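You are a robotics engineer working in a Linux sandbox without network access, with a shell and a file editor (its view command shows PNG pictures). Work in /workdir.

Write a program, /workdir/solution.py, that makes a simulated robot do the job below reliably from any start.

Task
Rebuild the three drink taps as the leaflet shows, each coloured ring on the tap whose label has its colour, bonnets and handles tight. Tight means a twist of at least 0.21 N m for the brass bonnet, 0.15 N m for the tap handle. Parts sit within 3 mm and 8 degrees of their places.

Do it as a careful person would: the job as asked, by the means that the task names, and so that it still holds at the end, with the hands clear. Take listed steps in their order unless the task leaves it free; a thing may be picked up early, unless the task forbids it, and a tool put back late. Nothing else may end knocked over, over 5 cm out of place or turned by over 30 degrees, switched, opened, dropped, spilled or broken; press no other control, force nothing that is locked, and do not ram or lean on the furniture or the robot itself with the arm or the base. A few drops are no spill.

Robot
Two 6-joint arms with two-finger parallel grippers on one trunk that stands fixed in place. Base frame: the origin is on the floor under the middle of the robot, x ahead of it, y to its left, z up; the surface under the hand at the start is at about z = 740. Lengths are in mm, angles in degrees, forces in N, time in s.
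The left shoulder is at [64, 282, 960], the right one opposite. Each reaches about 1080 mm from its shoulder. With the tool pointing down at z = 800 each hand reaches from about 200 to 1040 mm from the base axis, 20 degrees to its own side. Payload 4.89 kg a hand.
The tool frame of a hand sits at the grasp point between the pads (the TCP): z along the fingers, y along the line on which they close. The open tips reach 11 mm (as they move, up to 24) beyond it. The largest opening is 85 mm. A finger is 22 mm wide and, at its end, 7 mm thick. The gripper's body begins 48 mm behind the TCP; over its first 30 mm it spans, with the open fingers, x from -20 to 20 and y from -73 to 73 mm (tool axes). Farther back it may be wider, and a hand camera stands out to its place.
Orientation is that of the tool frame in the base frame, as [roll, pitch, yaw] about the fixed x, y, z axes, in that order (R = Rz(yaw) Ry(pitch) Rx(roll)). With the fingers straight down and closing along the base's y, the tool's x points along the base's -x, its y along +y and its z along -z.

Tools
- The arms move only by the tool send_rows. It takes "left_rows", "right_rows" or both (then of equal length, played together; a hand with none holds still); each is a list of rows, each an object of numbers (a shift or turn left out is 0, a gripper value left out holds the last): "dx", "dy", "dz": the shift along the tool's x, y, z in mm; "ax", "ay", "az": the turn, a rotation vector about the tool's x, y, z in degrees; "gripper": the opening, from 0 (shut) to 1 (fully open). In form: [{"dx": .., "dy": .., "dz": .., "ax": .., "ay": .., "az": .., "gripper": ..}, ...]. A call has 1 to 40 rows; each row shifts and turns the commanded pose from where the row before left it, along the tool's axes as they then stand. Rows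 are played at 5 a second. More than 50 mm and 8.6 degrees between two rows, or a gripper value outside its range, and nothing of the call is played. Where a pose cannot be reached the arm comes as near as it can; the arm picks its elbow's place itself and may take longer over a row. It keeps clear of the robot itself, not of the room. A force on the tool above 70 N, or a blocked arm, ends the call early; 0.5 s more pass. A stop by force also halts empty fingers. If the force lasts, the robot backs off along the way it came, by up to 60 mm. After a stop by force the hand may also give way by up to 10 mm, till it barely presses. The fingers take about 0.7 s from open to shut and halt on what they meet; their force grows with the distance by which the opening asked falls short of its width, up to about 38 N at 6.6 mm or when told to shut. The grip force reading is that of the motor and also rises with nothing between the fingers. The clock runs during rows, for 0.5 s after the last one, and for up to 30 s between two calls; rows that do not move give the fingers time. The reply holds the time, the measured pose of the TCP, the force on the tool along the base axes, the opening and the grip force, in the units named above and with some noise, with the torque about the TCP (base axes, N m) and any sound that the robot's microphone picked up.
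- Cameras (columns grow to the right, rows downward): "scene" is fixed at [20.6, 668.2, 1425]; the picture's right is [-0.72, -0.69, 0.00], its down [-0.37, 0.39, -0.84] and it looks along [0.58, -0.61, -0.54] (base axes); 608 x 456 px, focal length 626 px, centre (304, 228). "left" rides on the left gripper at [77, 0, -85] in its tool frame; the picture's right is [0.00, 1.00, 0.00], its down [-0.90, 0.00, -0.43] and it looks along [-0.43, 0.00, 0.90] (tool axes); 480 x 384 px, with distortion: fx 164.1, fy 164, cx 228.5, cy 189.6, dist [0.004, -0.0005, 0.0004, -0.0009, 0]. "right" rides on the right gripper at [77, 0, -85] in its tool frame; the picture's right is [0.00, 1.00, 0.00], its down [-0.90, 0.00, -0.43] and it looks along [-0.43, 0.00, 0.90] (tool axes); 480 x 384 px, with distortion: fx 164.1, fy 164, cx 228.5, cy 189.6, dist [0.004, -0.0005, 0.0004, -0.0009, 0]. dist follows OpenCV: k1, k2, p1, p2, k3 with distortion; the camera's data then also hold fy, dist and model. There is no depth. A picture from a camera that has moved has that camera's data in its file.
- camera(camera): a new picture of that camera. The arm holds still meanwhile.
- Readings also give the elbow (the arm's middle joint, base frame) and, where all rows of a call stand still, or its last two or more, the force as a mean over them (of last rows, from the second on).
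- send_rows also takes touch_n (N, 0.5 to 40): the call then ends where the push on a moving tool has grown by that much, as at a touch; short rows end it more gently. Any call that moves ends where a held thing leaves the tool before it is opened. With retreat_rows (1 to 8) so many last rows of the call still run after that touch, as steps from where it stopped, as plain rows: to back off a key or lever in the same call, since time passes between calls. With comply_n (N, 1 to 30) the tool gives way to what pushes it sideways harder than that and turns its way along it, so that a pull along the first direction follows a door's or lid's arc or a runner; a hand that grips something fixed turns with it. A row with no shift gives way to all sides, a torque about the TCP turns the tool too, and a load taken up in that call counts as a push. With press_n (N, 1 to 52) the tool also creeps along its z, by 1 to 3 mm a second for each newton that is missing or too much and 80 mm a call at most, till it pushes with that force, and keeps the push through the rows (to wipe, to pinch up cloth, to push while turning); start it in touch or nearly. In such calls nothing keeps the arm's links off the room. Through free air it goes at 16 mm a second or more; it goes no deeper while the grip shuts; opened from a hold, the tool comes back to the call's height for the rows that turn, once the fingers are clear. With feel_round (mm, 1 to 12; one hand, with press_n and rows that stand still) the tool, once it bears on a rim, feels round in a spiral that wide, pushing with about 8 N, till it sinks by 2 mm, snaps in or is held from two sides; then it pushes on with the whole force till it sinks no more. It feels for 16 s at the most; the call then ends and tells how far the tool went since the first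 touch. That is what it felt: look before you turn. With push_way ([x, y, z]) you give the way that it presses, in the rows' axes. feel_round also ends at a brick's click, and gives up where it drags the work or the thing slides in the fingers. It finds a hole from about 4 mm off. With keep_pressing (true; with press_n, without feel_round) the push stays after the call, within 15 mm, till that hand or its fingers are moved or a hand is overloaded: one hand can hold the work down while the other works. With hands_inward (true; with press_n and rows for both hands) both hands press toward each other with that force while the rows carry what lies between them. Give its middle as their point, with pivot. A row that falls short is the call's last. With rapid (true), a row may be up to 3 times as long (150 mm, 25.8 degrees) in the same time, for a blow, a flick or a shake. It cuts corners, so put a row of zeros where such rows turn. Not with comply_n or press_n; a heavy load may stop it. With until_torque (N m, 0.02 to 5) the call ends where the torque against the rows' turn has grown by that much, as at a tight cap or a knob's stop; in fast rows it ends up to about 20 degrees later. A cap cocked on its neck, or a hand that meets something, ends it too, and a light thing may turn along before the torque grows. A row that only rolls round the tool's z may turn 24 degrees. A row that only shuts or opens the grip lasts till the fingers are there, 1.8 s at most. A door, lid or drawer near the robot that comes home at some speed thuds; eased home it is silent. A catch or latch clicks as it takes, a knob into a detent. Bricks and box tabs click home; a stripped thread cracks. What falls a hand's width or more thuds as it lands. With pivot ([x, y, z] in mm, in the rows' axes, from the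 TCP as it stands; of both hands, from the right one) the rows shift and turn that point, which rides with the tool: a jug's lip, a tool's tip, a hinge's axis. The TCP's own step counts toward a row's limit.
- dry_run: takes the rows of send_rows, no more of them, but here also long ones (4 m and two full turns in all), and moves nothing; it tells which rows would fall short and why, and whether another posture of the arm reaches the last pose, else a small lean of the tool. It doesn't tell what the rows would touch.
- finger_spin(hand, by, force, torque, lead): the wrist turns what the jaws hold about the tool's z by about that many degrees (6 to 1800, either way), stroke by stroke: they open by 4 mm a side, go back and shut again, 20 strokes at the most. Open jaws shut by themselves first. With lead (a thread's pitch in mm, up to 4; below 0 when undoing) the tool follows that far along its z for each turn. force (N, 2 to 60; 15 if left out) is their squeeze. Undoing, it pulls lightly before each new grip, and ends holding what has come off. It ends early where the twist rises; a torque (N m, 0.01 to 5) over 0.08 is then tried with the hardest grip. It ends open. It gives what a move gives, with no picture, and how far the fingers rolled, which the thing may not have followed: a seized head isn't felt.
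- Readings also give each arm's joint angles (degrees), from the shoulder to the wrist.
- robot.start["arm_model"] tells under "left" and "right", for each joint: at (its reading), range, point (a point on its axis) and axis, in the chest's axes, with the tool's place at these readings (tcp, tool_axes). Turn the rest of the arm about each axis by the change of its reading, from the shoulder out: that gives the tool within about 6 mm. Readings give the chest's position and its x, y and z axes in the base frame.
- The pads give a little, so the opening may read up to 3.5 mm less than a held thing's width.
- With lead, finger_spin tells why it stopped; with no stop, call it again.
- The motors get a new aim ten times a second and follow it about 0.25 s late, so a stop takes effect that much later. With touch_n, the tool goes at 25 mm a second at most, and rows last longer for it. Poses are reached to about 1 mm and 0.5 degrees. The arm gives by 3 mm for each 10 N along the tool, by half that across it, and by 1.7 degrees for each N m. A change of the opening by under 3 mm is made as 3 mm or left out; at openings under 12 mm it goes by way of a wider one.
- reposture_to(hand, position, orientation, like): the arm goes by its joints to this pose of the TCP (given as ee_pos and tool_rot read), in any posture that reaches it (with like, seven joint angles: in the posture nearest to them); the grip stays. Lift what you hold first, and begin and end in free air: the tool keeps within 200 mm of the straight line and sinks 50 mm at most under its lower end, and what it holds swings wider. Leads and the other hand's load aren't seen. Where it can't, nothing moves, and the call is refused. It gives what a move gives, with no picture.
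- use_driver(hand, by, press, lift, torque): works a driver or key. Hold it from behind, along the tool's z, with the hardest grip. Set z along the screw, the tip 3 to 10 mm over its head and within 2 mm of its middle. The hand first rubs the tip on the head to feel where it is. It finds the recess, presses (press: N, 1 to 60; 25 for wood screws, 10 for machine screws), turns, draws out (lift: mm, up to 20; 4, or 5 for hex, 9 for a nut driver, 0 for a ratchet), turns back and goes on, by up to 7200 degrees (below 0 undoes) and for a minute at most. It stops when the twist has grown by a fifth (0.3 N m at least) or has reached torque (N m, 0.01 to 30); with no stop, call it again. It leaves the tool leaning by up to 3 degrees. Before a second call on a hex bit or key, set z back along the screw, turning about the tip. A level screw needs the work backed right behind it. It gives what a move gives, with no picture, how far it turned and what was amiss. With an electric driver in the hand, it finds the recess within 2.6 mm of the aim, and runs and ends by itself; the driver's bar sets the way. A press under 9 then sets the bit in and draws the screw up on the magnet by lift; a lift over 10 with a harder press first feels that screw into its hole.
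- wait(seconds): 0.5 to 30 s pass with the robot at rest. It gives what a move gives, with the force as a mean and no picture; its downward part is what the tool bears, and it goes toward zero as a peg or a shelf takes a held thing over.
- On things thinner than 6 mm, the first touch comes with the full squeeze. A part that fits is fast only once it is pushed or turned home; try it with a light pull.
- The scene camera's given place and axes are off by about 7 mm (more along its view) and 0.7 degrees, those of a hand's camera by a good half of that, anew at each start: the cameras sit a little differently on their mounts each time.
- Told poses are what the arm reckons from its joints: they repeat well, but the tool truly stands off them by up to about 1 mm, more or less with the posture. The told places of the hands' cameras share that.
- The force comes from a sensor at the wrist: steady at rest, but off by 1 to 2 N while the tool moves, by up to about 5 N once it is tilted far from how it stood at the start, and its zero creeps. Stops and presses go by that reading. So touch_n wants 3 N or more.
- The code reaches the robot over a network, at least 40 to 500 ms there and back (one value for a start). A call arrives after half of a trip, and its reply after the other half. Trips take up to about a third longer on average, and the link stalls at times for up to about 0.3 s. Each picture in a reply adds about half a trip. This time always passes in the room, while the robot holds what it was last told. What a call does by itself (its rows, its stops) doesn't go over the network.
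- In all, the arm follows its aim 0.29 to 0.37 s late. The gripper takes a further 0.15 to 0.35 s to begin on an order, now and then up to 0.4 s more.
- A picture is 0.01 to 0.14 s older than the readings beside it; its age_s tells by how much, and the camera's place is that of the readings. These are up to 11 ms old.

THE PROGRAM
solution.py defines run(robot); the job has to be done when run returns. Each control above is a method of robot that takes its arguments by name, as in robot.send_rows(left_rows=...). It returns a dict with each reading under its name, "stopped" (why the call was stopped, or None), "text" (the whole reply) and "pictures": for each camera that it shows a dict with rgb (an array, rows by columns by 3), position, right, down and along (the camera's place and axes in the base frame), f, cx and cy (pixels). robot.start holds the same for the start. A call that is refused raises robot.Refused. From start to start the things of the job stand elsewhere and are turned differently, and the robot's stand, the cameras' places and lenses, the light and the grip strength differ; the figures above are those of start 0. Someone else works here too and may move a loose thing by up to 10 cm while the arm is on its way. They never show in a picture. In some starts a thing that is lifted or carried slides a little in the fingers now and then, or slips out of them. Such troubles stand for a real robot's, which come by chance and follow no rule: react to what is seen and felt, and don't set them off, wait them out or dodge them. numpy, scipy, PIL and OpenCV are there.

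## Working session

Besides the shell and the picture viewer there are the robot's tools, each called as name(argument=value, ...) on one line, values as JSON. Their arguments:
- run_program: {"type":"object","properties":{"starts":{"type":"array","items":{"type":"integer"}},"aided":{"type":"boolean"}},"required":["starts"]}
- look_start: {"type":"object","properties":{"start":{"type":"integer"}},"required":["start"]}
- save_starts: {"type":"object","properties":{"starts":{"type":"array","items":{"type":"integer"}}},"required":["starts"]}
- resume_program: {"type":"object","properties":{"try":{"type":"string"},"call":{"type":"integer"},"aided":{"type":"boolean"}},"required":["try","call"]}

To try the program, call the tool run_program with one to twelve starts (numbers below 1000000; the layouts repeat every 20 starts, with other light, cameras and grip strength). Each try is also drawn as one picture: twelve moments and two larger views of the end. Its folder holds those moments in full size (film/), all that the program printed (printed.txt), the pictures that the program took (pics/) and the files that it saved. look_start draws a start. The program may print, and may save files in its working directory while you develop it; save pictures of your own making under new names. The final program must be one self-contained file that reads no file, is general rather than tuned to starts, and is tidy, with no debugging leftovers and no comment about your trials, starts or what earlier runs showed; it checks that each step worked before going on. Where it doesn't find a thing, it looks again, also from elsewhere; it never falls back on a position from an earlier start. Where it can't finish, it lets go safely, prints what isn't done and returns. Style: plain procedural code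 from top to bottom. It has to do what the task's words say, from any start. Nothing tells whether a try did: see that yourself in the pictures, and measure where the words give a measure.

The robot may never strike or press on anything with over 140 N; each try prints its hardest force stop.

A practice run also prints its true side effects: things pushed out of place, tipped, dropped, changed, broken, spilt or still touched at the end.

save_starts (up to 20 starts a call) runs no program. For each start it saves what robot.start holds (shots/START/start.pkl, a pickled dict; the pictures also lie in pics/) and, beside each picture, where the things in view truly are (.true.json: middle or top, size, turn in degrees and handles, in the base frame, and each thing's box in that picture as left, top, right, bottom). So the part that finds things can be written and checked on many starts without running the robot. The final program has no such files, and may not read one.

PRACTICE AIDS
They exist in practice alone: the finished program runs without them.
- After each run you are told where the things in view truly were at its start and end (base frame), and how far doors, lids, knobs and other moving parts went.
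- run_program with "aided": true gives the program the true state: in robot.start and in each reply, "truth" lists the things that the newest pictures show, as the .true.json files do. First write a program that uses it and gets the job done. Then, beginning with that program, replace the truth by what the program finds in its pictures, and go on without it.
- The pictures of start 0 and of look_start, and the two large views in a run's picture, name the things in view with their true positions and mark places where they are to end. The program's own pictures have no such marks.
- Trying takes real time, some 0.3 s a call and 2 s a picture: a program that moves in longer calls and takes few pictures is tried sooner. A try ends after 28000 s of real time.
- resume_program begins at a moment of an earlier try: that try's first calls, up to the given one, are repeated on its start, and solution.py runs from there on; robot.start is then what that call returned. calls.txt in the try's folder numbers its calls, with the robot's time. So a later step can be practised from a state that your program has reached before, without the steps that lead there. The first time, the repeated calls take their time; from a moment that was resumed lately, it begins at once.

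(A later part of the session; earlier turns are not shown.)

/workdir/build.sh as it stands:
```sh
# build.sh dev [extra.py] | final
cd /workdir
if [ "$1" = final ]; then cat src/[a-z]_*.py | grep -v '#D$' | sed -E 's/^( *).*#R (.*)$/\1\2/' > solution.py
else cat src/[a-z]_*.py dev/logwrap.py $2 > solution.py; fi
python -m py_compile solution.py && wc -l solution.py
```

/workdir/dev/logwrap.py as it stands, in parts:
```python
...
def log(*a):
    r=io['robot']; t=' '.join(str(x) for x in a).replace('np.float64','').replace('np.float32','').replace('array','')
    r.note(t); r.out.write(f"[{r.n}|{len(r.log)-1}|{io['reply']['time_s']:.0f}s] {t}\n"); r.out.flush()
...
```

run_program(starts=[407,408,409,410], aided=true)

```text
start 407: the program ran to its end; ended at 352 s after 225 calls; force stops 0; side effects: none; picture: runs/039_start407/film.png
truly, at the start (base frame, mm): tap head middle [604.0, 56.0, 796.0], turned -72.0 degrees; tap lever middle [535.0, 331.0, 777.0], turned -109.0 degrees; nylon bush middle [673.0, -204.0, 744.0], turned 149.0 degrees; blue ring middle [594.0, -199.0, 747.0], turned 58.0 degrees; tap lever middle [592.0, 311.0, 777.0], turned -109.0 degrees; nylon bush middle [431.0, 48.0, 744.0], turned -125.0 degrees; red ring middle [726.0, -270.0, 747.0], turned -158.0 degrees; tap lever middle [648.0, 292.0, 777.0], turned -109.0 degrees; nylon bush middle [681.0, -149.0, 744.0], turned 110.0 degrees; yellow ring middle [534.0, -276.0, 747.0], turned -178.0 degrees; brass bonnet middle [398.0, -258.0, 750.0], turned 137.0 degrees; tap handle middle [555.0, 388.0, 810.0], turned 71.0 degrees; brass bonnet middle [478.0, -290.0, 750.0], turned 21.0 degrees; tap handle middle [611.0, 368.0, 810.0], turned 71.0 degrees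; brass bonnet middle [537.0, -339.0, 750.0], turned -11.0 degrees; tap handle middle [668.0, 348.0, 810.0], turned 71.0 degrees
truly, at the end (base frame, mm): tap head middle [604.0, 56.0, 796.0], turned -72.0 degrees; tap lever middle [557.0, 136.0, 861.0], turned -74.0 degrees; nylon bush middle [673.0, -204.0, 744.0], turned 149.0 degrees; blue ring middle [594.0, -199.0, 747.0], turned 58.0 degrees; tap lever middle [588.0, 69.0, 758.0], turned 98.0 degrees; nylon bush middle [431.0, 48.0, 744.0], turned -125.0 degrees; red ring middle [726.0, -270.0, 747.0], turned -158.0 degrees; tap lever middle [611.0, -37.0, 861.0], turned -74.0 degrees; nylon bush middle [681.0, -149.0, 744.0], turned 110.0 degrees; yellow ring middle [534.0, -276.0, 747.0], turned -178.0 degrees; brass bonnet middle [398.0, -258.0, 750.0], turned 137.0 degrees; tap handle middle [555.0, 388.0, 810.0], turned 71.0 degrees; brass bonnet middle [478.0, -290.0, 750.0], turned 21.0 degrees; tap handle middle [611.0, 368.0, 810.0], turned 71.0 degrees; brass bonnet middle [537.0, -339.0, 750.0], turned -11.0 degrees; tap handle middle [668.0, 348.0, 810.0], turned 71.0 degrees

start 408: the program ran to its end; ended at 407 s after 215 calls; force stops 0; side effects: none; picture: runs/039_start408/film.png
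truly, at the start (base frame, mm): tap head middle [531.0, 35.0, 796.0], turned 12.0 degrees; tap lever middle [530.0, 274.0, 777.0], turned -115.0 degrees; nylon bush middle [715.0, -245.0, 744.0], turned -43.0 degrees; blue ring middle [533.0, -114.0, 747.0], turned 24.0 degrees; tap lever middle [585.0, 249.0, 777.0], turned -115.0 degrees; nylon bush middle [634.0, -253.0, 744.0], turned -90.0 degrees; red ring middle [641.0, -116.0, 747.0], turned -79.0 degrees; tap lever middle [639.0, 223.0, 777.0], turned -115.0 degrees; nylon bush middle [581.0, -152.0, 744.0], turned 118.0 degrees; yellow ring middle [613.0, -206.0, 747.0], turned -42.0 degrees; brass bonnet middle [489.0, -309.0, 750.0], turned -121.0 degrees; tap handle middle [556.0, 328.0, 810.0], turned 65.0 degrees; brass bonnet middle [650.0, -423.0, 750.0], turned 155.0 degrees; tap handle middle [610.0, 303.0, 810.0], turned 65.0 degrees; brass bonnet middle [434.0, -192.0, 750.0], turned 27.0 degrees; tap handle middle [664.0, 277.0, 810.0], turned 65.0 degrees
truly, at the end (base frame, mm): tap head middle [531.0, 35.0, 796.0], turned 12.0 degrees; tap lever middle [448.0, -4.0, 861.0], turned -169.0 degrees; nylon bush middle [715.0, -245.0, 744.0], turned -43.0 degrees; blue ring middle [533.0, -114.0, 747.0], turned 24.0 degrees; tap lever middle [537.0, 13.0, 869.0], turned 97.0 degrees; nylon bush middle [634.0, -253.0, 744.0], turned -90.0 degrees; red ring middle [641.0, -116.0, 747.0], turned -79.0 degrees; tap lever middle [562.0, 140.0, 746.0], turned -66.0 degrees; nylon bush middle [581.0, -152.0, 744.0], turned 118.0 degrees; yellow ring middle [613.0, -206.0, 747.0], turned -42.0 degrees; brass bonnet middle [489.0, -309.0, 750.0], turned -121.0 degrees; tap handle middle [556.0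, 328.0, 810.0], turned 65.0 degrees; brass bonnet middle [650.0, -423.0, 750.0], turned 155.0 degrees; tap handle middle [610.0, 303.0, 810.0], turned 65.0 degrees; brass bonnet middle [434.0, -192.0, 750.0], turned 27.0 degrees; tap handle middle [664.0, 277.0, 810.0], turned 65.0 degrees

start 409: the program ran to its end; ended at 371 s after 214 calls; force stops 0; side effects: none; picture: runs/039_start409/film.png
truly, at the start (base frame, mm): tap head middle [642.0, 84.0, 796.0], turned -100.0 degrees; tap lever middle [654.0, 315.0, 777.0], turned -90.0 degrees; nylon bush middle [615.0, -145.0, 744.0], turned -165.0 degrees; blue ring middle [479.0, -86.0, 747.0], turned -105.0 degrees; tap lever middle [714.0, 315.0, 777.0], turned -90.0 degrees; nylon bush middle [681.0, -239.0, 744.0], turned 140.0 degrees; red ring middle [676.0, -287.0, 747.0], turned 117.0 degrees; tap lever middle [774.0, 316.0, 777.0], turned -90.0 degrees; nylon bush middle [721.0, -136.0, 744.0], turned -78.0 degrees; yellow ring middle [481.0, -18.0, 747.0], turned 151.0 degrees; brass bonnet middle [430.0, 128.0, 750.0], turned -114.0 degrees; tap handle middle [654.0, 375.0, 810.0], turned 90.0 degrees; brass bonnet middle [525.0, -182.0, 750.0], turned -3.0 degrees; tap handle middle [714.0, 375.0, 810.0], turned 90.0 degrees; brass bonnet middle [396.0, 12.0, 750.0], turned -92.0 degrees; tap handle middle [774.0, 376.0, 810.0], turned 90.0 degrees
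truly, at the end (base frame, mm): tap head middle [642.0, 84.0, 796.0], turned -100.0 degrees; tap lever middle [637.0, 176.0, 861.0], turned -101.0 degrees; nylon bush middle [615.0, -145.0, 744.0], turned -165.0 degrees; blue ring middle [479.0, -86.0, 747.0], turned -105.0 degrees; tap lever middle [644.0, 79.0, 758.0], turned 163.0 degrees; nylon bush middle [681.0, -239.0, 744.0], turned 140.0 degrees; red ring middle [676.0, -287.0, 747.0], turned 117.0 degrees; tap lever middle [704.0, 255.0, 746.0], turned -114.0 degrees; nylon bush middle [721.0, -136.0, 744.0], turned -78.0 degrees; yellow ring middle [481.0, -18.0, 747.0], turned 151.0 degrees; brass bonnet middle [430.0, 128.0, 750.0], turned -114.0 degrees; tap handle middle [654.0, 375.0, 810.0], turned 90.0 degrees; brass bonnet middle [525.0, -182.0, 750.0], turned -3.0 degrees; tap handle middle [714.0, 375.0, 810.0], turned 90.0 degrees; brass bonnet middle [396.0, 12.0, 750.0], turned -92.0 degrees; tap handle middle [774.0, 376.0, 810.0], turned 90.0 degrees

start 410: the program ran to its end; ended at 397 s after 217 calls; force stops 0; side effects: none; picture: runs/039_start410/film.png
truly, at the start (base frame, mm): tap head middle [670.0, 90.0, 796.0], turned -90.0 degrees; tap lever middle [664.0, 285.0, 777.0], turned -86.0 degrees; nylon bush middle [677.0, -97.0, 744.0], turned 70.0 degrees; blue ring middle [602.0, -319.0, 747.0], turned 172.0 degrees; tap lever middle [724.0, 289.0, 777.0], turned -86.0 degrees; red ring middle [545.0, -92.0, 747.0], turned 33.0 degrees; tap lever middle [784.0, 293.0, 777.0], turned -86.0 degrees; nylon bush middle [476.0, 33.0, 744.0], turned -161.0 degrees; yellow ring middle [450.0, 80.0, 747.0], turned -107.0 degrees; brass bonnet middle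 [538.0, -293.0, 750.0], turned 75.0 degrees; tap handle middle [660.0, 345.0, 810.0], turned 94.0 degrees; brass bonnet middle [561.0, -205.0, 750.0], turned 61.0 degrees; tap handle middle [720.0, 349.0, 810.0], turned 94.0 degrees; brass bonnet middle [720.0, -190.0, 750.0], turned -93.0 degrees; tap handle middle [780.0, 353.0, 810.0], turned 94.0 degrees; drying rack middle [722.0, 319.0, 758.0], turned -86.0 degrees
truly, at the end (base frame, mm): tap head middle [670.0, 90.0, 796.0], turned -90.0 degrees; tap lever middle [650.0, 181.0, 861.0], turned -91.0 degrees; nylon bush middle [677.0, -97.0, 744.0], turned 70.0 degrees; blue ring middle [602.0, -319.0, 747.0], turned 172.0 degrees; tap lever middle [675.0, 110.0, 758.0], turned 169.0 degrees; red ring middle [545.0, -92.0, 747.0], turned 33.0 degrees; tap lever middle [649.0, 0.0, 861.0], turned -92.0 degrees; nylon bush middle [476.0, 33.0, 744.0], turned -161.0 degrees; yellow ring middle [450.0, 80.0, 747.0], turned -107.0 degrees; brass bonnet middle [538.0, -293.0, 750.0], turned 75.0 degrees; tap handle middle [660.0, 345.0, 810.0], turned 94.0 degrees; brass bonnet middle [561.0, -205.0, 750.0], turned 61.0 degrees; tap handle middle [720.0, 349.0, 810.0], turned 94.0 degrees; brass bonnet middle [720.0, -190.0, 750.0], turned -93.0 degrees; tap handle middle [780.0, 353.0, 810.0], turned 94.0 degrees
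```

```bash
cd /workdir; sh build.sh final; cat > dev/odd.sh <<'E'
for d in /workdir/runs/$1*; do echo "# ${d##*/} $(head -c 300 $d/printed.txt)"; grep -E "ODD|felt${2:+|$2}" $d/log.txt | grep -vE "${3:-XXXX}" | sed -E 's/^\[[0-9]+\|([0-9]+)\|[0-9]+s\]/\1/; s/ODD //; s/[][()]//g; s/ +/ /g; s/([0-9]\.[0-9]{2})[0-9]+/\1/g; s/\.0,/,/g' | cut -c1-${W:-130} | awk '{printf "%s; ", $0} END{print ""}' | sed 's/; \([0-9]*\) forced/\n\1 forced/g'; done
E
sh dev/odd.sh 039 lowered
```

```text
1269 solution.py
# 039_start407 
105 forced 'lever', 0 -282.99 37.51 975.6 29.97 -59.96 975.6 ; 131 lowered -0.26 -0.3 6. 0.4, -0.9, 0.7 stopped in row 9 left hand: the force ; 136 slot 0.04 0.1 5.1 329.91 -0.03, -0.05, 0.02 stopped in row 3 left hand: the torque grew by the amount asked; the commanded pos; 139 OK
156 forced 'lever', 1 0.13 -0.95 975.2 280.26 75.88 975.2 ; 168 width lever 0.0; 181 width lever 0.0; 183 lies -17, 9, 758, 260, 75, 94; 187 far lever 0.15 441.64 61.07 210. ; 190 far lever 0.35 774.84 73.31 270. ; 194 near lever 0.38 775.84 73.31 270. ; 198 far lever 0.3 774.44 72.68 270. ; 202 near lever 0.33 775.44 73.68 270. ; 206 far lever 0.0 530.03 355.78 6. ; 209 far lever 0.01 657.03 262.18 342. ; 212 far lever 0.3 774.24 71.77 270. ; 215 far lever 0.24 773.99 71.83 90. ; 218 far lever 0.17 607.59 -187.9 18. ; 221 far lever 0.14 415.94 39.09 12. ; 226 far lever 0.26 388.93 -274.07 276. ; 229 far lever 0.26 818.33 -538.68 180. ; 232 far lever 0.29 774.11 57.67 90. ; 233 FAIL the lever that fell was not found -17, 9, 758, 260, 75, 94
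248 forced 'lever', 2 -211.48 133.7 841.5 30.39 59.81 841.5 ; 273 lowered -0.16 -0.01 0. 0.2, 0.7, 0.3 stopped in row 11 left hand: the force; 278 slot 0.24 -0.61 4.4 327.46 -0.1, 0.02, 0.0 stopped in row 4 left hand: the torque grew by the amount asked; the commanded pose; 281 OK; 285 end -90, -0, 861, -2, 2, -17, 9, 758, 170, 94, 91, -1, 861, -2, 2; 
# 039_start408 
103 forced 'lever', 0 51.3 254.39 975. 29.48 -59.9 975. ; 129 lowered 0.37 0.37 6.7 0.1, -0.3, 0.5 stopped in row 10 left hand: the force; 134 slot -0.23 0.17 5.6 326.27 -0.01, 0.01, 0.01 stopped in row 4 left hand: the torque grew by the amount asked; the commanded po; 137 OK
154 forced 'lever', 1 15.74 36.86 974.6 223.5 43.68 974.6 ; 172 width lever 0.0; 174 lies -48, 210, 746, 125, -111, 94; 178 far lever 0.55 442.93 215. 246. ; 184 near lever 0.6 442.93 213. 242. ; 185 grasp right -118.00 8, 8, 8; 201 handed -0.12 0.19 0.24 8.1 -0.1, -0.7, 0.3; 210 lowered -0.43 0.37 10.5 -0.2, -0.3, 0.8 stopped in row 8 left hand: the force ; 215 slot -0.03 0.47 4. 291.69 -0.02, -0.1, 0.01 stopped in row 11 left hand: the torque grew by the amount asked; the commanded po; 218 OK
235 forced 'lever', 2 112.58 71.81 975. 136.71 99.02 975. ; 253 width lever 0.0; 255 lies 2, -3, 869, 264, 57, 10, 53, 115, 746, 138, 26, 94; 259 far lever 0.42 564.73 140.68 198. ; 265 near lever 0.5 562.73 140.68 200. ; 266 grasp right 200.0 -27.94, -27.94, -27.94; 268 FAIL the hand has no room round the lying_lever 2, -3, 869, 264, 57, 10, 53, 115, 746, 138, 26, 94; 273 end -89, -1, 861, 179, 2, 2, -3, 869, 85, 10, 53, 115, 746, -78, 94; 
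# 039_start409 
105 forced 'lever', 0 -89.9 0.73 925. 168.43 -75.75 925. ; 121 slot 0.11 -0.42 5.2 326.96 -0.06, 0, 0.0 stopped in row 4 left hand: the torque grew by the amount asked; the commanded pose i; 124 OK
141 forced 'lever', 1 -0.13 1.96 975.7 257.04 -90.39 975.7 ; 153 width lever 0.0; 166 width lever 0.0; 168 lies 4, 22, 758, 265, -71, 94; 172 far lever 0.22 441.26 139.61 60. ; 175 far lever 0.25 773.8 -34.22 270. ; 178 far lever 0.27 775.75 -27.32 270. ; 181 far lever 0.0 538.75 241.2 270. ; 184 far lever 0.14 775.97 124.21 96. ; 187 far lever 0.32 774.57 -118.48 270. ; 193 near lever 0.16 775.57 -80.48 270. ; 198 far lever 0.22 773.98 -69.49 270. ; 201 far lever 0.13 595.08 -154.87 216. ; 204 far lever 0.26 404.65 26. 24. ; 209 far lever 0.14 602.3 -133.38 300. ; 212 far lever 0.27 791. -412.88 90. ; 215 far lever 0.34 775.9 62.38 90. ; 220 near lever 0.48 775.9 24.38 90. ; 221 grasp right 89.99 -13, -13, -13.0; 223 FAIL the hand has no room round the lying_lever 4, 22, 758, 265, -71, 94
240 forced 'lever', 2 -122.35 68.95 975.1 148.2 -2.8 975.1; 258 width lever 0.0; 260 lies 4, 22, 758, 265, -69, 94, -179, 52, 746, 89, -9, 94; 264 far lever 0.43 703.77 255. 150. ; 268 near lever 0.62 703.77 254. 152. ; 269 grasp left -28.00 -inf, -28.66, -28.66; 271 FAIL the hand has no room round the lying_lever 4, 22, 758, 265, -69, 94, -179, 52, 746, 89, -9, 94; 275 end -90, -1, 861, -1, 0, 4, 22, 758, -97, 94, -179, 52, 746, -14, 94; 
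# 039_start410 
105 forced 'lever', 0 -90.45 0.32 925. 133.82 -80.67 925. ; 121 slot 0.52 0.05 4.3 331.58 0.03, 0.08, 0.0 stopped in row 3 left hand: the torque grew by the amount asked; the commanded pose ; 124 OK
141 forced 'lever', 1 -0.15 0.45 975.1 223.58 -86.85 975.1 ; 153 width lever 0.0; 166 width lever 0.0; 168 lies -20, 25, 758, 205, -61, 94; 172 far lever 0.14 478.8 17.26 78. ; 175 far lever 0.25 482.73 13.64 276. ; 178 far lever 0.13 796.05 202.6 246. ; 181 far lever 0.0 540.81 199.86 270. ; 184 far lever 0.13 788.8 205.56 96. ; 187 far lever 0.22 824.4 -117.14 270. ; 190 far lever 0.32 831.56 9.13 264. ; 194 near lever 0.0 782.56 -12.87 256. ; 198 far lever 0.02 379.88 -149.13 228. ; 201 far lever 0.15 467.88 48.16 318. ; 206 far lever 0.15 387.4 -457.29 288. ; 209 far lever 0.32 835.39 -385.99 180. ; 213 near lever 0.16 880.39 -394.99 238. ; 217 far lever 0.24 820.12 -234.96 270. ; 218 FAIL the lever that fell was not found -20, 25, 758, 205, -61, 94
234 forced 'lever', 2 -202.99 134.54 930.9 30.01 60. 930.9 ; 260 lowered -0.03 -0.15 0.4 -0.4, -0.2, 1.1 stopped in row 11 left hand: the force; 265 slot -0.03 -0.45 5.3 324.87 0.1, 0.01, 0.01 stopped in row 4 left hand: the torque grew by the amount asked; the commanded pos; 268 OK; 272 end -91, 0, 861, -1, 2, -20, 25, 758, -101, 94, 90, -1, 861, -2, 2; 
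```

```bash
cd /workdir && ls && wc -l src/* solution.py && cat build.sh && cat src/a_motion*
```

```text
__pycache__
build.sh
dev
pics
runs
shots
solution.py
src
src_v1
src_v2
start0
v
   187 src/a_motion.py
   100 src/b_camera.py
   292 src/c_find.py
   160 src/d_look.py
   358 src/e_pick.py
   209 src/f_fit.py
  1269 solution.py
  2575 total
# build.sh dev [extra.py] | final
cd /workdir
if [ "$1" = final ]; then cat src/[a-z]_*.py | grep -v '#D$' | sed -E 's/^( *).*#R (.*)$/\1\2/' > solution.py
else cat src/[a-z]_*.py dev/logwrap.py $2 > solution.py; fi
python -m py_compile solution.py && wc -l solution.py
"""Rebuilds the three drink taps in the leaflet's order: levers, bushes, bonnets, coloured rings, handles.

Everything is found with the hand cameras. The left hand assembles; the right hand brings over far parts.
Lengths are in mm and angles in degrees. The pose of a thing on the table is (x, y, yaw).
"""
import itertools

import cv2
import numpy as np
from scipy.optimize import least_squares
from scipy.spatial.transform import Rotation as Rot

# The robot.
CAMERA_AT = np.array([76.87, 0.0, -85.0])
CAMERA_AXES = np.array([[0, -0.9028, -0.43], [1, 0, 0], [0, -0.43, 0.9028]])
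WRIST_LIMIT, REACH = 170.0, 860.0
PARK = {'left': (420, 520, 1100), 'right': (300, -690, 1100)}

# The table: its height, the middle and half size of the mapped part, and the views (x, y, yaw) that cover it.
TABLE = 740.0
AREA, MAP_STEP = ((680.0, 50.0), (440.0, 620.0)), 5.0
PARTS_LEFT_LIMIT = 500.0
VIEWS = {'left': ((520, 320, 0), (760, 320, 0), (780, 60, 0), (690, -140, -25), (490, -250, -20), (520, 30, 0)),
         'right': ((520, -330, 0), (760, -330, 0), (800, -100, 15))}
VIEW_Z, SIGHT = 1030.0, 620.0

# The tap head, the rack and the leaflet, each in its own frame, and the boxes that the hand keeps clear of.
TAP_X = (-90.0, 0.0, 90.0)
NECK_Z, NECK_RADII = 852.0, (11.05, 6.8)
LABEL_Y, LABEL_Z, LABEL_HALF = -47.1, 752.2, (36.9, 11.9)
RACK_Z, RACK_HALF = 762.0, (55.0, 85.0)
RACK_X, RACK_Y = {'lever': 30.0, 'handle': -30.0}, (-60.0, 0.0, 60.0)
LEAFLET_HALF, LEAFLET_LEAN = 210.0, 0.6
BLOCKS = (('head', (-146, -62, 730), (146, 101, 753)), ('head', (-146, 38, 730), (146, 101, 847)),
          ('head', (-106, -52, 730), (106, 40, 815)), ('head', (-107, -17, 730), (107, 40, 895)),
          ('rack', (-56, -86, 730), (56, 86, 763)), ('rack', (24, -66, 730), (36, 66, 810)),
          ('rack', (-46, -76, 730), (-14, 76, 858)), ('leaflet', (0, -225, 730), (200, 225, 1010)))

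# The loose parts: height and radius, their tones against wood, and how well they have to match in a picture.
SHAPES, HOLE_RADIUS = {'bush': (8.0, 10.5), 'ring': (14.0, 12.0), 'bonnet': (21.0, 15.4)}, 4.5
COLOURS = ('blue', 'red', 'yellow')
SHOWS_AS = {'bush': ('white',), 'bonnet': ('yellow', 'white'), 'ring': COLOURS}
HUES = {'red': (0.98, -0.03, -0.2), 'blue': (-0.62, -0.74, -0.26), 'yellow': (-0.2, 0.95, 0.25), 'white': (-0.58, -0.68, 0.45)}
TONE_WEIGHT = np.array([2.0, 1.2, 1.0])
GOOD_MATCH, PLAIN_FACE = 0.6, {'bush': 0.04, 'ring': 0.04, 'bonnet': 0.28}

# For each kind: its width in the jaws, the opening for it, and the TCP's height when taking it, when carrying it,
# over the tap and when it has gone down as far as it goes without turning.
HOLD = {'lever': dict(width=7.9, opening=30, take=812, carry=975, hover=925, seat=895),
        'bush': dict(width=20.8, opening=40, take=765, carry=945, hover=924, seat=877.5),
        'bonnet': dict(width=30.4, opening=47, take=766, carry=945, hover=924, seat=876.4),
        'ring': dict(width=24.0, opening=42, take=766, carry=945, hover=925, seat=890.4),
        'handle': dict(width=28.3, opening=48, take=848, carry=1070, hover=985, seat=967),
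        'lying_lever': dict(width=12.8, opening=26, take=765, carry=945),
        'lying_handle': dict(width=20.0, opening=36, take=765, carry=945)}
LOW_CARRY = 30.0
# How far short of its seat a part may stop; a lever stops earlier while its tongue stands across the slot.
SLACK, LEVER_SLACK = 3.5, 16.0
# Where the right hand likes to turn a fallen part over, and its lean before and after.
TIP_AT, TIP_FROM, TIP_TO = (500.0, -280.0), -12.0, 68.0
# A lever and a handle on their sides, measured from their middles toward their tops: half their length, the height and
# slope of their axis, where the right and the left hand take them, and their stretches (middle, half length, radius).
LYING = {'lever': dict(half=32, axis=6.5, slope=-4, right=-14, left=35,
                       profile=((-26, 6, 4), (-14, 4, 6), (0, 8, 4), (14, 5, 4), (26, 6, 3.3))),
         'handle': dict(half=46, axis=10.5, slope=3, right=-37, left=38,
                        profile=((-37, 9, 10), (-18, 10, 9), (4, 12, 11.5), (30, 14, 14)))}
HAND_OVER_AT = (480.0, 50.0, 1100.0)
# For each thread: the TCP's height for turning it, its least length in degrees, and the twists (N m) that are
# safely tight and that are aimed for.
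THREAD = {'bonnet': dict(hold=871, turn=720, enough=0.27, firm=0.38),
          'handle': dict(hold=962, turn=1080, enough=0.24, firm=0.32)}

io = {}     # the robot and its latest reply
arms = {}   # for each hand: its commanded pose, its camera's mount and what it holds
world = {}  # what has been found and done so far


# Moving the arms

def turn_z(angle):
    return Rot.from_euler('z', angle, degrees=True)


def turn_y(angle):
    return Rot.from_euler('y', angle, degrees=True)


def direction(angle):
    return turn_z(angle).apply((1, 0, 0))[:2]


def wrap(angle):
    return (angle + 180.0) % 360.0 - 180.0


def tool_rotation(yaw, lean=None):
    lean = Rot.identity() if lean is None else lean
    return turn_z(yaw) * lean * turn_y(180)


def heading(hand, p):
    """Azimuth of the arm's plane when the tool hangs straight down at p."""
    d = np.asarray(p[:2]) - arms[hand]['base']
    return np.degrees(np.arctan2(d[1], d[0]) + np.arcsin(np.clip(arms[hand]['aside'] / np.hypot(*d), -1, 1)))


def measured(hand):
    reply = io['reply']
    return np.array(reply[hand + '_ee_pos'], float), Rot.from_euler('xyz', reply[hand + '_tool_rot'], degrees=True)


def set_belief(hand, p, rotation):
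    """Notes the commanded pose, with its yaw counted as the wrist joint stands."""
    joints = io['reply'][hand + '_joint angles']
    near = (joints[6] - joints[0]) * (1 if hand == 'left' else -1)
    flat = rotation * turn_y(180)
    z, w = flat.as_quat()[2:]
    yaw = near + wrap(np.degrees(2 * np.arctan2(z, w)) - near)
    arms[hand].update(p=np.array(p, float), yaw=yaw, lean=turn_z(-yaw) * flat)


def begin(robot):
    """Sets up the records. In world, 'parts' are the loose parts, 'blanks' the spots that proved empty, 'fallen' the kinds
    that may lie wrongly, 'safe' the height clear of everything, and 'lever' and 'handle' count those fitted."""
    io.update(robot=robot, reply=robot.start)
    world.clear()
    world.update(parts=[], blanks=[], fallen=set(), safe=935, lever=0, handle=0, zero=0.0, working='right')
    for hand in ('left', 'right'):
        model = robot.start['arm_model'][hand]
        base = np.array(model['point'][0][:2])
        aside = -np.dot(np.array(model['tcp'][:2]) - base, model['axis'][1][:2])
        arms[hand] = dict(base=base, aside=aside, mount=np.zeros(6), offsets=[], held=None)
        set_belief(hand, *measured(hand))


def send(hand, rows, **options):
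    for i in range(0, len(rows), 40):
        io['reply'] = io['robot'].send_rows(**{hand + '_rows': rows[i:i + 40]}, **options)
        if io['reply']['stopped']:
            break
    return io['reply']


def reading(hand, name):
    return io['reply'][hand + '_' + name]


def move(hand, p, yaw=None, lean=None, opening=None, step=45.0, settle=False, **options):
    """Straight move of the TCP; returns why it was stopped, or None."""
    arm = arms[hand]
    p = np.array(p, float)
    lean = Rot.identity() if lean is None else lean
    yaw = arm['yaw'] if yaw is None else yaw
    middle = heading(hand, p)
    if abs(yaw - middle) > WRIST_LIMIT + 3:
        yaw = middle + np.clip(wrap(yaw - middle), -WRIST_LIMIT, WRIST_LIMIT)
    tip = (arm['lean'].inv() * lean).as_rotvec()
    angle = abs(yaw - arm['yaw']) + np.degrees(np.linalg.norm(tip))
    count = max(1, int(np.ceil(np.linalg.norm(p - arm['p']) / step)), int(np.ceil(angle / (8 if options else 18))))
    if angle / count > 8:
        options['rapid'] = True
    rows, before = [], tool_rotation(arm['yaw'], arm['lean'])
    for k in range(1, count + 1):
        now = tool_rotation(arm['yaw'] + (yaw - arm['yaw']) * k / count, arm['lean'] * Rot.from_rotvec(tip * k / count))
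        values = np.r_[before.inv().apply((p - arm['p']) / count), (before.inv() * now).as_rotvec(degrees=True)]
        rows.append(dict(zip(('dx', 'dy', 'dz', 'ax', 'ay', 'az'), map(float, values))))
        before = now
    if opening is not None:
        rows[0]['gripper'] = opening / 85.0
    stopped = send(hand, rows + [{}] * (3 if settle else 0), **options)['stopped']
    q, rotation = measured(hand)
    aim = tool_rotation(yaw, lean)
    if stopped and 'line' in stopped:
        along = (p - arm['p']) / np.linalg.norm(p - arm['p'])
        set_belief(hand, arm['p'] + along * np.dot(q - arm['p'], along), aim)
    elif stopped or np.linalg.norm(q - p) > 12:
        set_belief(hand, q, rotation)
    elif settle:
        set_belief(hand, p + 0.6 * (q - p), aim * Rot.from_rotvec(0.6 * (aim.inv() * rotation).as_rotvec()))
    else:
        set_belief(hand, p, aim)
    return stopped


def grip(hand, opening):
    send(hand, [{'gripper': opening / 85.0}])
    return reading(hand, 'width')
```

```bash
cd /workdir && cat src/e_pick*
```

```text
# Picking up and carrying

def shape_of(kind):
    return kind.split()[-1]


def holding(hand):
    return arms[hand]['held'] is not None and abs(reading(hand, 'width') - arms[hand]['width']) < 2.5


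def release(hand):
    grip(hand, HOLD[shape_of(arms[hand]['held'])]['opening'])
    arms[hand]['held'] = None


def seize(hand, kind, width=None):
    """Shuts the jaws on a part, and opens them again if what they meet is not as wide as it should be."""
    arms[hand].update(held=kind, width=grip(hand, 0), gripped_at=measured(hand)[0][2])
    if abs(arms[hand]['width'] - (width or HOLD[shape_of(kind)]['width'])) > 1.8:
        log('ODD width', kind, arms[hand]['width'])  #D
        release(hand)
    return holding(hand)


def hand_points(opening):
    """Points on the gripper and its camera, in the frame of a level hand with z up."""
    half = opening / 2
    levels = ((-22, 11, half + 8), (0, 11, half + 11), (20, 13, half + 24),
              (48, 20, half + 42), (78, 20, half + 42), (78, 33, 22))
    points = [(i * x, j * y, z) for z, x, y in levels for i in (-1, 0, 1) for j in (-1, 1)]
    return np.array(points + [(-x, y, z) for x in (57, 85, 112) for y in (-22, 22) for z in (74, 110)], float)


def hand_room(xy, z, yaw, opening):
    """The gap between a level hand and the head, the rack and the leaflet."""
    return clearance(place((*xy, yaw), hand_points(opening)) + [0, 0, z]).min()


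def table_room(xy, z, yaw, opening):
    """The gap round a hand close over the table, loose parts included."""
    points = place((*xy, yaw), hand_points(opening))
    low = points[points[:, 2] + z < TABLE + 30, :2]
    gaps = [max(np.linalg.norm(low - other['at'], axis=1).min(initial=99) - 16, 0) for other in world['parts']]
    return min([hand_room(xy, z, yaw, opening)] + gaps)


def grasp_yaw(hand, xy, hold, wish):
    """The yaw nearest to the one wished for at which the hand has room round a part."""
    yaws = heading(hand, xy) + np.arange(-160, 161, 5)
    return max(yaws, key=lambda yaw: min(table_room(xy, hold['take'], yaw, hold['opening']), 15) - 0.01 * abs(yaw - wish))


def reaches(hand, xy, margin=0.0):
    """Whether the hand gets down to the table there: neither too far out, nor too close beside the trunk."""
    near_enough = np.linalg.norm(xy - arms[hand]['base'], axis=-1) < REACH - margin
    return near_enough & (xy[..., 0] > 200 + 0.4 * abs(xy[..., 1]) + margin)


def forget(part):
    world['parts'] = [other for other in world['parts'] if other is not part]


def remember(kind, at):
    world['parts'].append(dict(kind=kind, at=at, range=400, votes={kind: 1}))
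    return world['parts'][-1]


def candidates(kind):
    """The known parts of a kind, nearest first, and after them the strays."""
    return sorted((part for part in world['parts'] if part['kind'] in (kind, 'stray')),
                  key=lambda part: (part['kind'] != kind, np.linalg.norm(part['at'] - arms['left']['base'])))


def look_around(hand, xy):
    for yaw in arms[hand]['yaw'] + np.array([0, 150]):
        note_parts(look(hand, xy, 980, yaw))


def search(kind):
    """Looks over the whole table, from more and more sides, until a part of this kind shows."""
    for turn, hand in itertools.product((0, 130, -130), ('left', 'right')):
        for x, y, yaw in VIEWS[hand]:
            note_parts(look(hand, (x - abs(turn), y), VIEW_Z, yaw + turn))
            if candidates(kind):
                return
    raise RuntimeError('no %s was found' % kind)


def take_height(kind, xy):
    return HOLD[shape_of(kind)]['take'] + floor((*xy, 0)) - TABLE


def approach(hand, kind, xy, yaw):
    """Brings the open hand close over a loose part and looks between the fingers."""
    take, opening = take_height(kind, xy), HOLD[shape_of(kind)]['opening']
    log('room', round(hand_room(xy, take, yaw, opening), 1))  #D
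    if hand_room(xy, take, yaw, opening) < -3:
        raise RuntimeError('the hand has no room round the %s' % kind)
    travel(hand, xy, take + 36, yaw, opening=opening)
    return unmasked(picture(hand))


def pick(hand, kind, xy, width=None, tilt=0.0):
    """Goes down round a part, the hand leaning by tilt, and grips it."""
    sine = np.sin(np.radians(tilt))
    xy, take = xy + 21 * sine * direction(arms[hand]['yaw']), take_height(kind, xy) + 10 * abs(sine)
    move(hand, (*xy, take + 20), lean=turn_y(tilt), settle=True)
    move(hand, (*xy, take), lean=turn_y(tilt), step=5, touch_n=6)
    log('take touched' if measured(hand)[0][2] > take + 3 else 'down', measured(hand)[0][2] - take)  #D
    return measured(hand)[0][2] < take + 3 and seize(hand, kind, width)


def take_part(hand, part):
    """Takes an upright part off the table. False if it is not there, or not in the jaws afterwards."""
    kind, shape = part['kind'], shape_of(part['kind'])
    forget(part)
    yaw = grasp_yaw(hand, part['at'], HOLD[shape], wrist_yaw(hand, part['at'], world['head'][2] + 90))
    shot = approach(hand, kind, part['at'], yaw)
    score, middle, top = locate(shot, (*part['at'], TABLE), shape, 9)
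    xy, share = exact_middle(shot, shape, middle[:2])  #R xy = exact_middle(shot, shape, middle[:2])[0]
    colour = max(COLOURS, key=lambda name: np.dot(top[:2] * TONE_WEIGHT[:2], HUES[name][:2]))
    log('take', hand, kind, part['at'], xy - part['at'], round(yaw), round(score, 2), round(share, 2), colour)  #D
    if score > GOOD_MATCH and kind_of(shape, colour) == kind and pick(hand, kind, xy):
        return True
    look_around(hand, part['at'])
    for other in world['parts']:
        if other['kind'] == kind and np.linalg.norm(other['at'] - part['at']) < 6:
            other.update(kind='stray', votes={'stray': 10})
    return False


def free_spot(near, behind=(0.0, 0.0)):
    """A clear piece of table that both arms reach, with nothing in the way from there to behind it."""
    spots = grid(*AREA, MAP_STEP, TABLE + 5)
    good = cv2.blur(world['table'], (21, 21)) > 0.93
    for hand in arms:
        good &= reaches(hand, spots[..., :2], 50)
    for shift in np.linspace((0, 0, 0), (*behind, 0), 4):
        good &= clearance(spots + shift) > 75
        for part in world['parts']:
            good &= np.linalg.norm((spots + shift)[..., :2] - part['at'], axis=2) > 65
    if not good.any():
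        raise RuntimeError('there is no free spot on the table')
    return min(spots[good][:, :2], key=lambda spot: np.linalg.norm(spot - near))


def still_holding(hand):
    """Whether the part is still in the jaws. If it has slipped out, notes that and looks where it went."""
    arm = arms[hand]
    if arm['held'] and not holding(hand):
        log('LOST', arm['held'], measured(hand)[0], reading(hand, 'width'))  #D
        world['fallen'].add(arm['held'])
        world['lost_at'], arm['held'] = arm['p'][:2], None
        look_around(hand, world['lost_at'])
    return holding(hand)


def carry(hand, xy, z, yaw):
    """Brings the held part to xy and z; False if it is lost on the way.

    A small part stays close over the table as far as the hand has room, so that it cannot fall far."""
    arm = arms[hand]
    shape = shape_of(arm['held'])
    low, arrived = HOLD[shape]['take'] + LOW_CARRY, False
    if shape in SHAPES and arm['p'][2] < low + 5:
        poses = np.linspace((*arm['p'][:2], arm['yaw']), (*xy, yaw), 60)
        room = np.array([hand_room(pose[:2], low, pose[2], arm['width']) for pose in poses])
        count = np.logical_and.accumulate(room >= min(25, room[0] - 1)).sum()
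        log('glide', count, round(np.hypot(*(poses[count - 1][:2] - xy))))  #D
        for pose in poses[[0, count - 1]]:
            if holding(hand):
                move_freely(hand, (*pose[:2], low), pose[2], step=25)
        arrived = count == len(poses) and z <= low
    if holding(hand) and not arrived:
        travel(hand, xy, z, yaw, HOLD[shape]['carry'])
    return still_holding(hand)


def set_down(hand, turn=0.0, beyond=(0.0, 0.0)):
    """Stands the held part on the nearest free spot, turned by about turn; beyond is how far it sticks out."""
    kind = arms[hand]['held']
    hold = HOLD[shape_of(kind)]
    spot = free_spot(arms[hand]['p'][:2], beyond)
    if carry(hand, spot, hold['take'] + LOW_CARRY, grasp_yaw(hand, spot, hold, wrist_yaw(hand, spot, arms[hand]['yaw'] + turn))):
        move(hand, (*spot, hold['take'] + 12), settle=True)
        move(hand, (*spot, hold['take'] - 2), step=4, touch_n=4)
        release(hand)
        remember(kind, spot)


def tip_over(yaw):
    """The right hand leans the part that it holds, the side toward its camera up, and lets it settle on the table."""
    lean = turn_y(TIP_TO)
    spot = free_spot(TIP_AT, 240 * direction(yaw))
    if carry('right', spot, HOLD[shape_of(arms['right']['held'])]['take'] + LOW_CARRY, yaw):
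        move_freely('right', (*spot, TABLE + 42), yaw, lean=lean, settle=True)
        move('right', (*spot, TABLE + 15), yaw, lean, step=3, touch_n=4)
        log('tipped', spot, measured('right')[0], reading('right', 'width'))  #D
        release('right')
        move_freely('right', (*spot, TABLE + 90), yaw, lean=lean)
        move_freely('right', (*spot, TABLE + 130), yaw, settle=True)
        look_around('right', spot)


def look_down_on(hand, at):
    """A picture with the camera right above a spot, as low as there is room for."""
    views = [(at + CAMERA_AT[0] * direction(yaw), z, yaw) for z in (776, 795, 850, world['safe'])
             for yaw in heading(hand, at) + np.array([150, -150, 120, -120, 90, -90, 60, -60])]
    xy, z, yaw = next(view for view in views if view[1] > 850 or (reaches(hand, view[0]) and table_room(*view, 50) > 15))
    travel(hand, xy, z, wrist_yaw(hand, xy, yaw), opening=50)
    return picture(hand)


def stand_up(stray):
    """Looks closely at a part that may have fallen over, and returns it if it stands upright.

    A part on its side or upside down is given a quarter turn instead, always the same way round."""
    forget(stray)
    hand = 'right' if reaches('right', stray['at']) else 'left'
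    shot = look_down_on(hand, stray['at'])
    seen = plan_view(shot, stray['at'])
    shape = shape_of(stray['kind'])
    if seen is None and shape in SHAPES and locate(shot, (*stray['at'], TABLE), shape, 6)[0] > GOOD_MATCH:
        seen = stray['kind'], stray['at'], None
    log('ODD stray', stray['kind'], stray['at'], round(shot['tcp'][2]), seen)  #D
    if seen is None:
        world['blanks'].append(stray['at'])
        return look_around(hand, stray['at'])
    kind, at, axis = seen
    if axis is None and right_way_up(shot, shape_of(kind), at):
        return remember(kind, at)
    world['fallen'].add(kind)
    hold, wish = HOLD[shape_of(kind)], heading('right', TIP_AT) - 70
    if axis is None:
        yaw, by_ends = grasp_yaw(hand, at, hold, wish), False
    else:
        grasps = [(wrist_yaw(hand, at, axis + 90 * k), k % 2) for k in range(4)]
        merits = [min(table_room(at, hold['take'], yaw, hold['opening']), 6) - 4 * by_ends - 0.002 * abs(yaw - wish)
                  if abs(yaw - heading(hand, at)) < WRIST_LIMIT else -np.inf for yaw, by_ends in grasps]
        yaw, by_ends = grasps[np.argmax(merits)]
    tipping = hand == 'right' and not by_ends
    approach(hand, kind, at, yaw)
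    if not pick(hand, kind, at, SHAPES[shape_of(kind)][0] if by_ends else None, TIP_FROM if tipping else 0.0):
        look_around(hand, at)
    elif tipping:
        tip_over(wish)
    else:
        set_down(hand)


def fetch_part(kind):
    """Gets a bush, a bonnet or a ring into the left hand; the right hand brings over what is out of its reach."""
    for _ in range(16):
        if not candidates(kind):
            search(kind)
        part = candidates(kind)[0]
        if part['kind'] != kind or kind in world['fallen']:
            part = stand_up(part)
        if part is None or part['kind'] != kind:
            continue
        if reaches('left', part['at']):
            if take_part('left', part):
                return
        elif take_part('right', part):
            set_down('right')
    raise RuntimeError('the %s could not be picked up' % kind)


def find_lying(kind):
    """Looks for a fallen lever or handle, first where it was lost, and measures it from right above."""
    views = [('left', *world['lost_at'], yaw) for yaw in (0, 120, -120)]
    for hand, x, y, yaw in views + [(hand, *view) for hand in VIEWS for view in VIEWS[hand]]:
        shot = look(hand, (x, y), 980, yaw)
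        score, pose = match_lying(shot, kind, camera_pose(shot)[0][:2], 210)
        log('ODD far', kind, round(score, 2), pose)  #D
        if score > 0.3:
            hand = 'right' if reaches('right', pose[:2]) else 'left'
            score, pose = match_lying(look_down_on(hand, pose[:2]), kind, pose[:2], 70)
            log('ODD near', kind, round(score, 2), pose)  #D
            if score > 0.42:
                return pose
    raise RuntimeError('the %s that fell was not found' % kind)


def hand_over(kind, pose):
    """The right hand raises the lever or handle that it has gripped at pose upright, and the left one takes it from above."""
    rod = LYING[kind]
    p, rotation = measured('right')
    in_hand = rotation.inv().apply(place(pose, (rod['right'], 0, floor((*p[:2], 0)) + rod['axis'])) - p)
    yaw = heading('right', HAND_OVER_AT) + 30
    if carry('right', HAND_OVER_AT[:2], HAND_OVER_AT[2], yaw):
        move_freely('right', HAND_OVER_AT, yaw, lean=turn_y(rod['slope'] - 90), settle=True)
    if not still_holding('right'):
        return False
    p, rotation = measured('right')
    take = p + rotation.apply(in_hand) + [0, 0, rod['left'] - rod['right']]
    move_freely('left', take + [0, 0, 50], wrist_yaw('left', take, yaw + 180), opening=HOLD[kind]['opening'], settle=True)
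    if not move('left', take, step=5, touch_n=6) and seize('left', kind):
        log('ODD handed', measured('left')[0] - take, reading('left', 'width'), reading('left', 'contact_force'))  #D
        release('right')
        return True
    log('ODD not handed', measured('left')[0] - take, io['reply']['stopped'])  #D
    move_freely('left', take + [0, 0, 50], None)
    move_freely('left', PARK['left'], 0)
    if still_holding('right'):
        set_down('right')
    return False


def fetch_lying(kind):
    """Gets a fallen lever or handle into the left hand. That hand first lays it out if the right one cannot take it."""
    held, flip = 'lying_' + kind, 0
    for _ in range(6):
        pose = find_lying(kind) + [0, 0, flip]
        world['lost_at'] = pose[:2]
        world['parts'] = [part for part in world['parts']
                          if (abs(local(pose, (*part['at'], 0))[:2]) > (LYING[kind]['half'], 10)).any()]
        at = place(pose, (LYING[kind]['right'], 0, 0))[:2]
        grasps = [(hand, wrist_yaw(hand, at, pose[2] + turn)) for hand, turn in (('right', 0), ('left', 0), ('left', 180))]
        merits = [min(table_room(at, take_height(held, at), yaw, HOLD[held]['opening']), 8)
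                  if reaches(hand, at) and abs(yaw - heading(hand, at)) < WRIST_LIMIT else -np.inf for hand, yaw in grasps]
        hand, yaw = grasps[np.argmax(merits)]
        log('ODD grasp', hand, yaw, merits)  #D
        approach(hand, held, at, yaw)
        if not pick(hand, held, at):
            flip = 180 - flip
        elif hand == 'left':
            set_down('left', -pose[2], (LYING[kind]['half'], 0))
            world['lost_at'], flip = arms['left']['p'][:2], 0
        elif hand_over(kind, pose):
            return
    raise RuntimeError('the %s that fell could not be picked up' % kind)


def rack_slot(kind, rack):
    return place(rack, (RACK_X[kind], RACK_Y[world[kind]], 0))[:2]


def fetch_from_rack(kind):
    """Gets the next lever or handle into the left hand."""
    hold = HOLD[kind]
    for _ in range(5):
        find_rack()
        rack = world['rack']
        xy = rack_slot(kind, rack)
        travel('left', xy, hold['take'] + 38, wrist_yaw('left', xy, rack[2] + 180), opening=hold['opening'])
        shot = picture('left')
        pose, share = fit_rack(shot, rack, (3, 2))
        log('rack near', pose - rack, round(share, 2))  #D
        in_place = share > 0.4 and np.linalg.norm(rack_slot(kind, pose) - xy) < 4
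        if in_place and not move('left', (*xy, hold['take']), step=5, touch_n=6) and seize('left', kind):
            move('left', (*xy, hold['take'] + 30), step=8)
            return
        if in_place and kind in world['fallen']:
            return fetch_lying(kind)
    raise RuntimeError('no %s could be taken from the rack' % kind)
```

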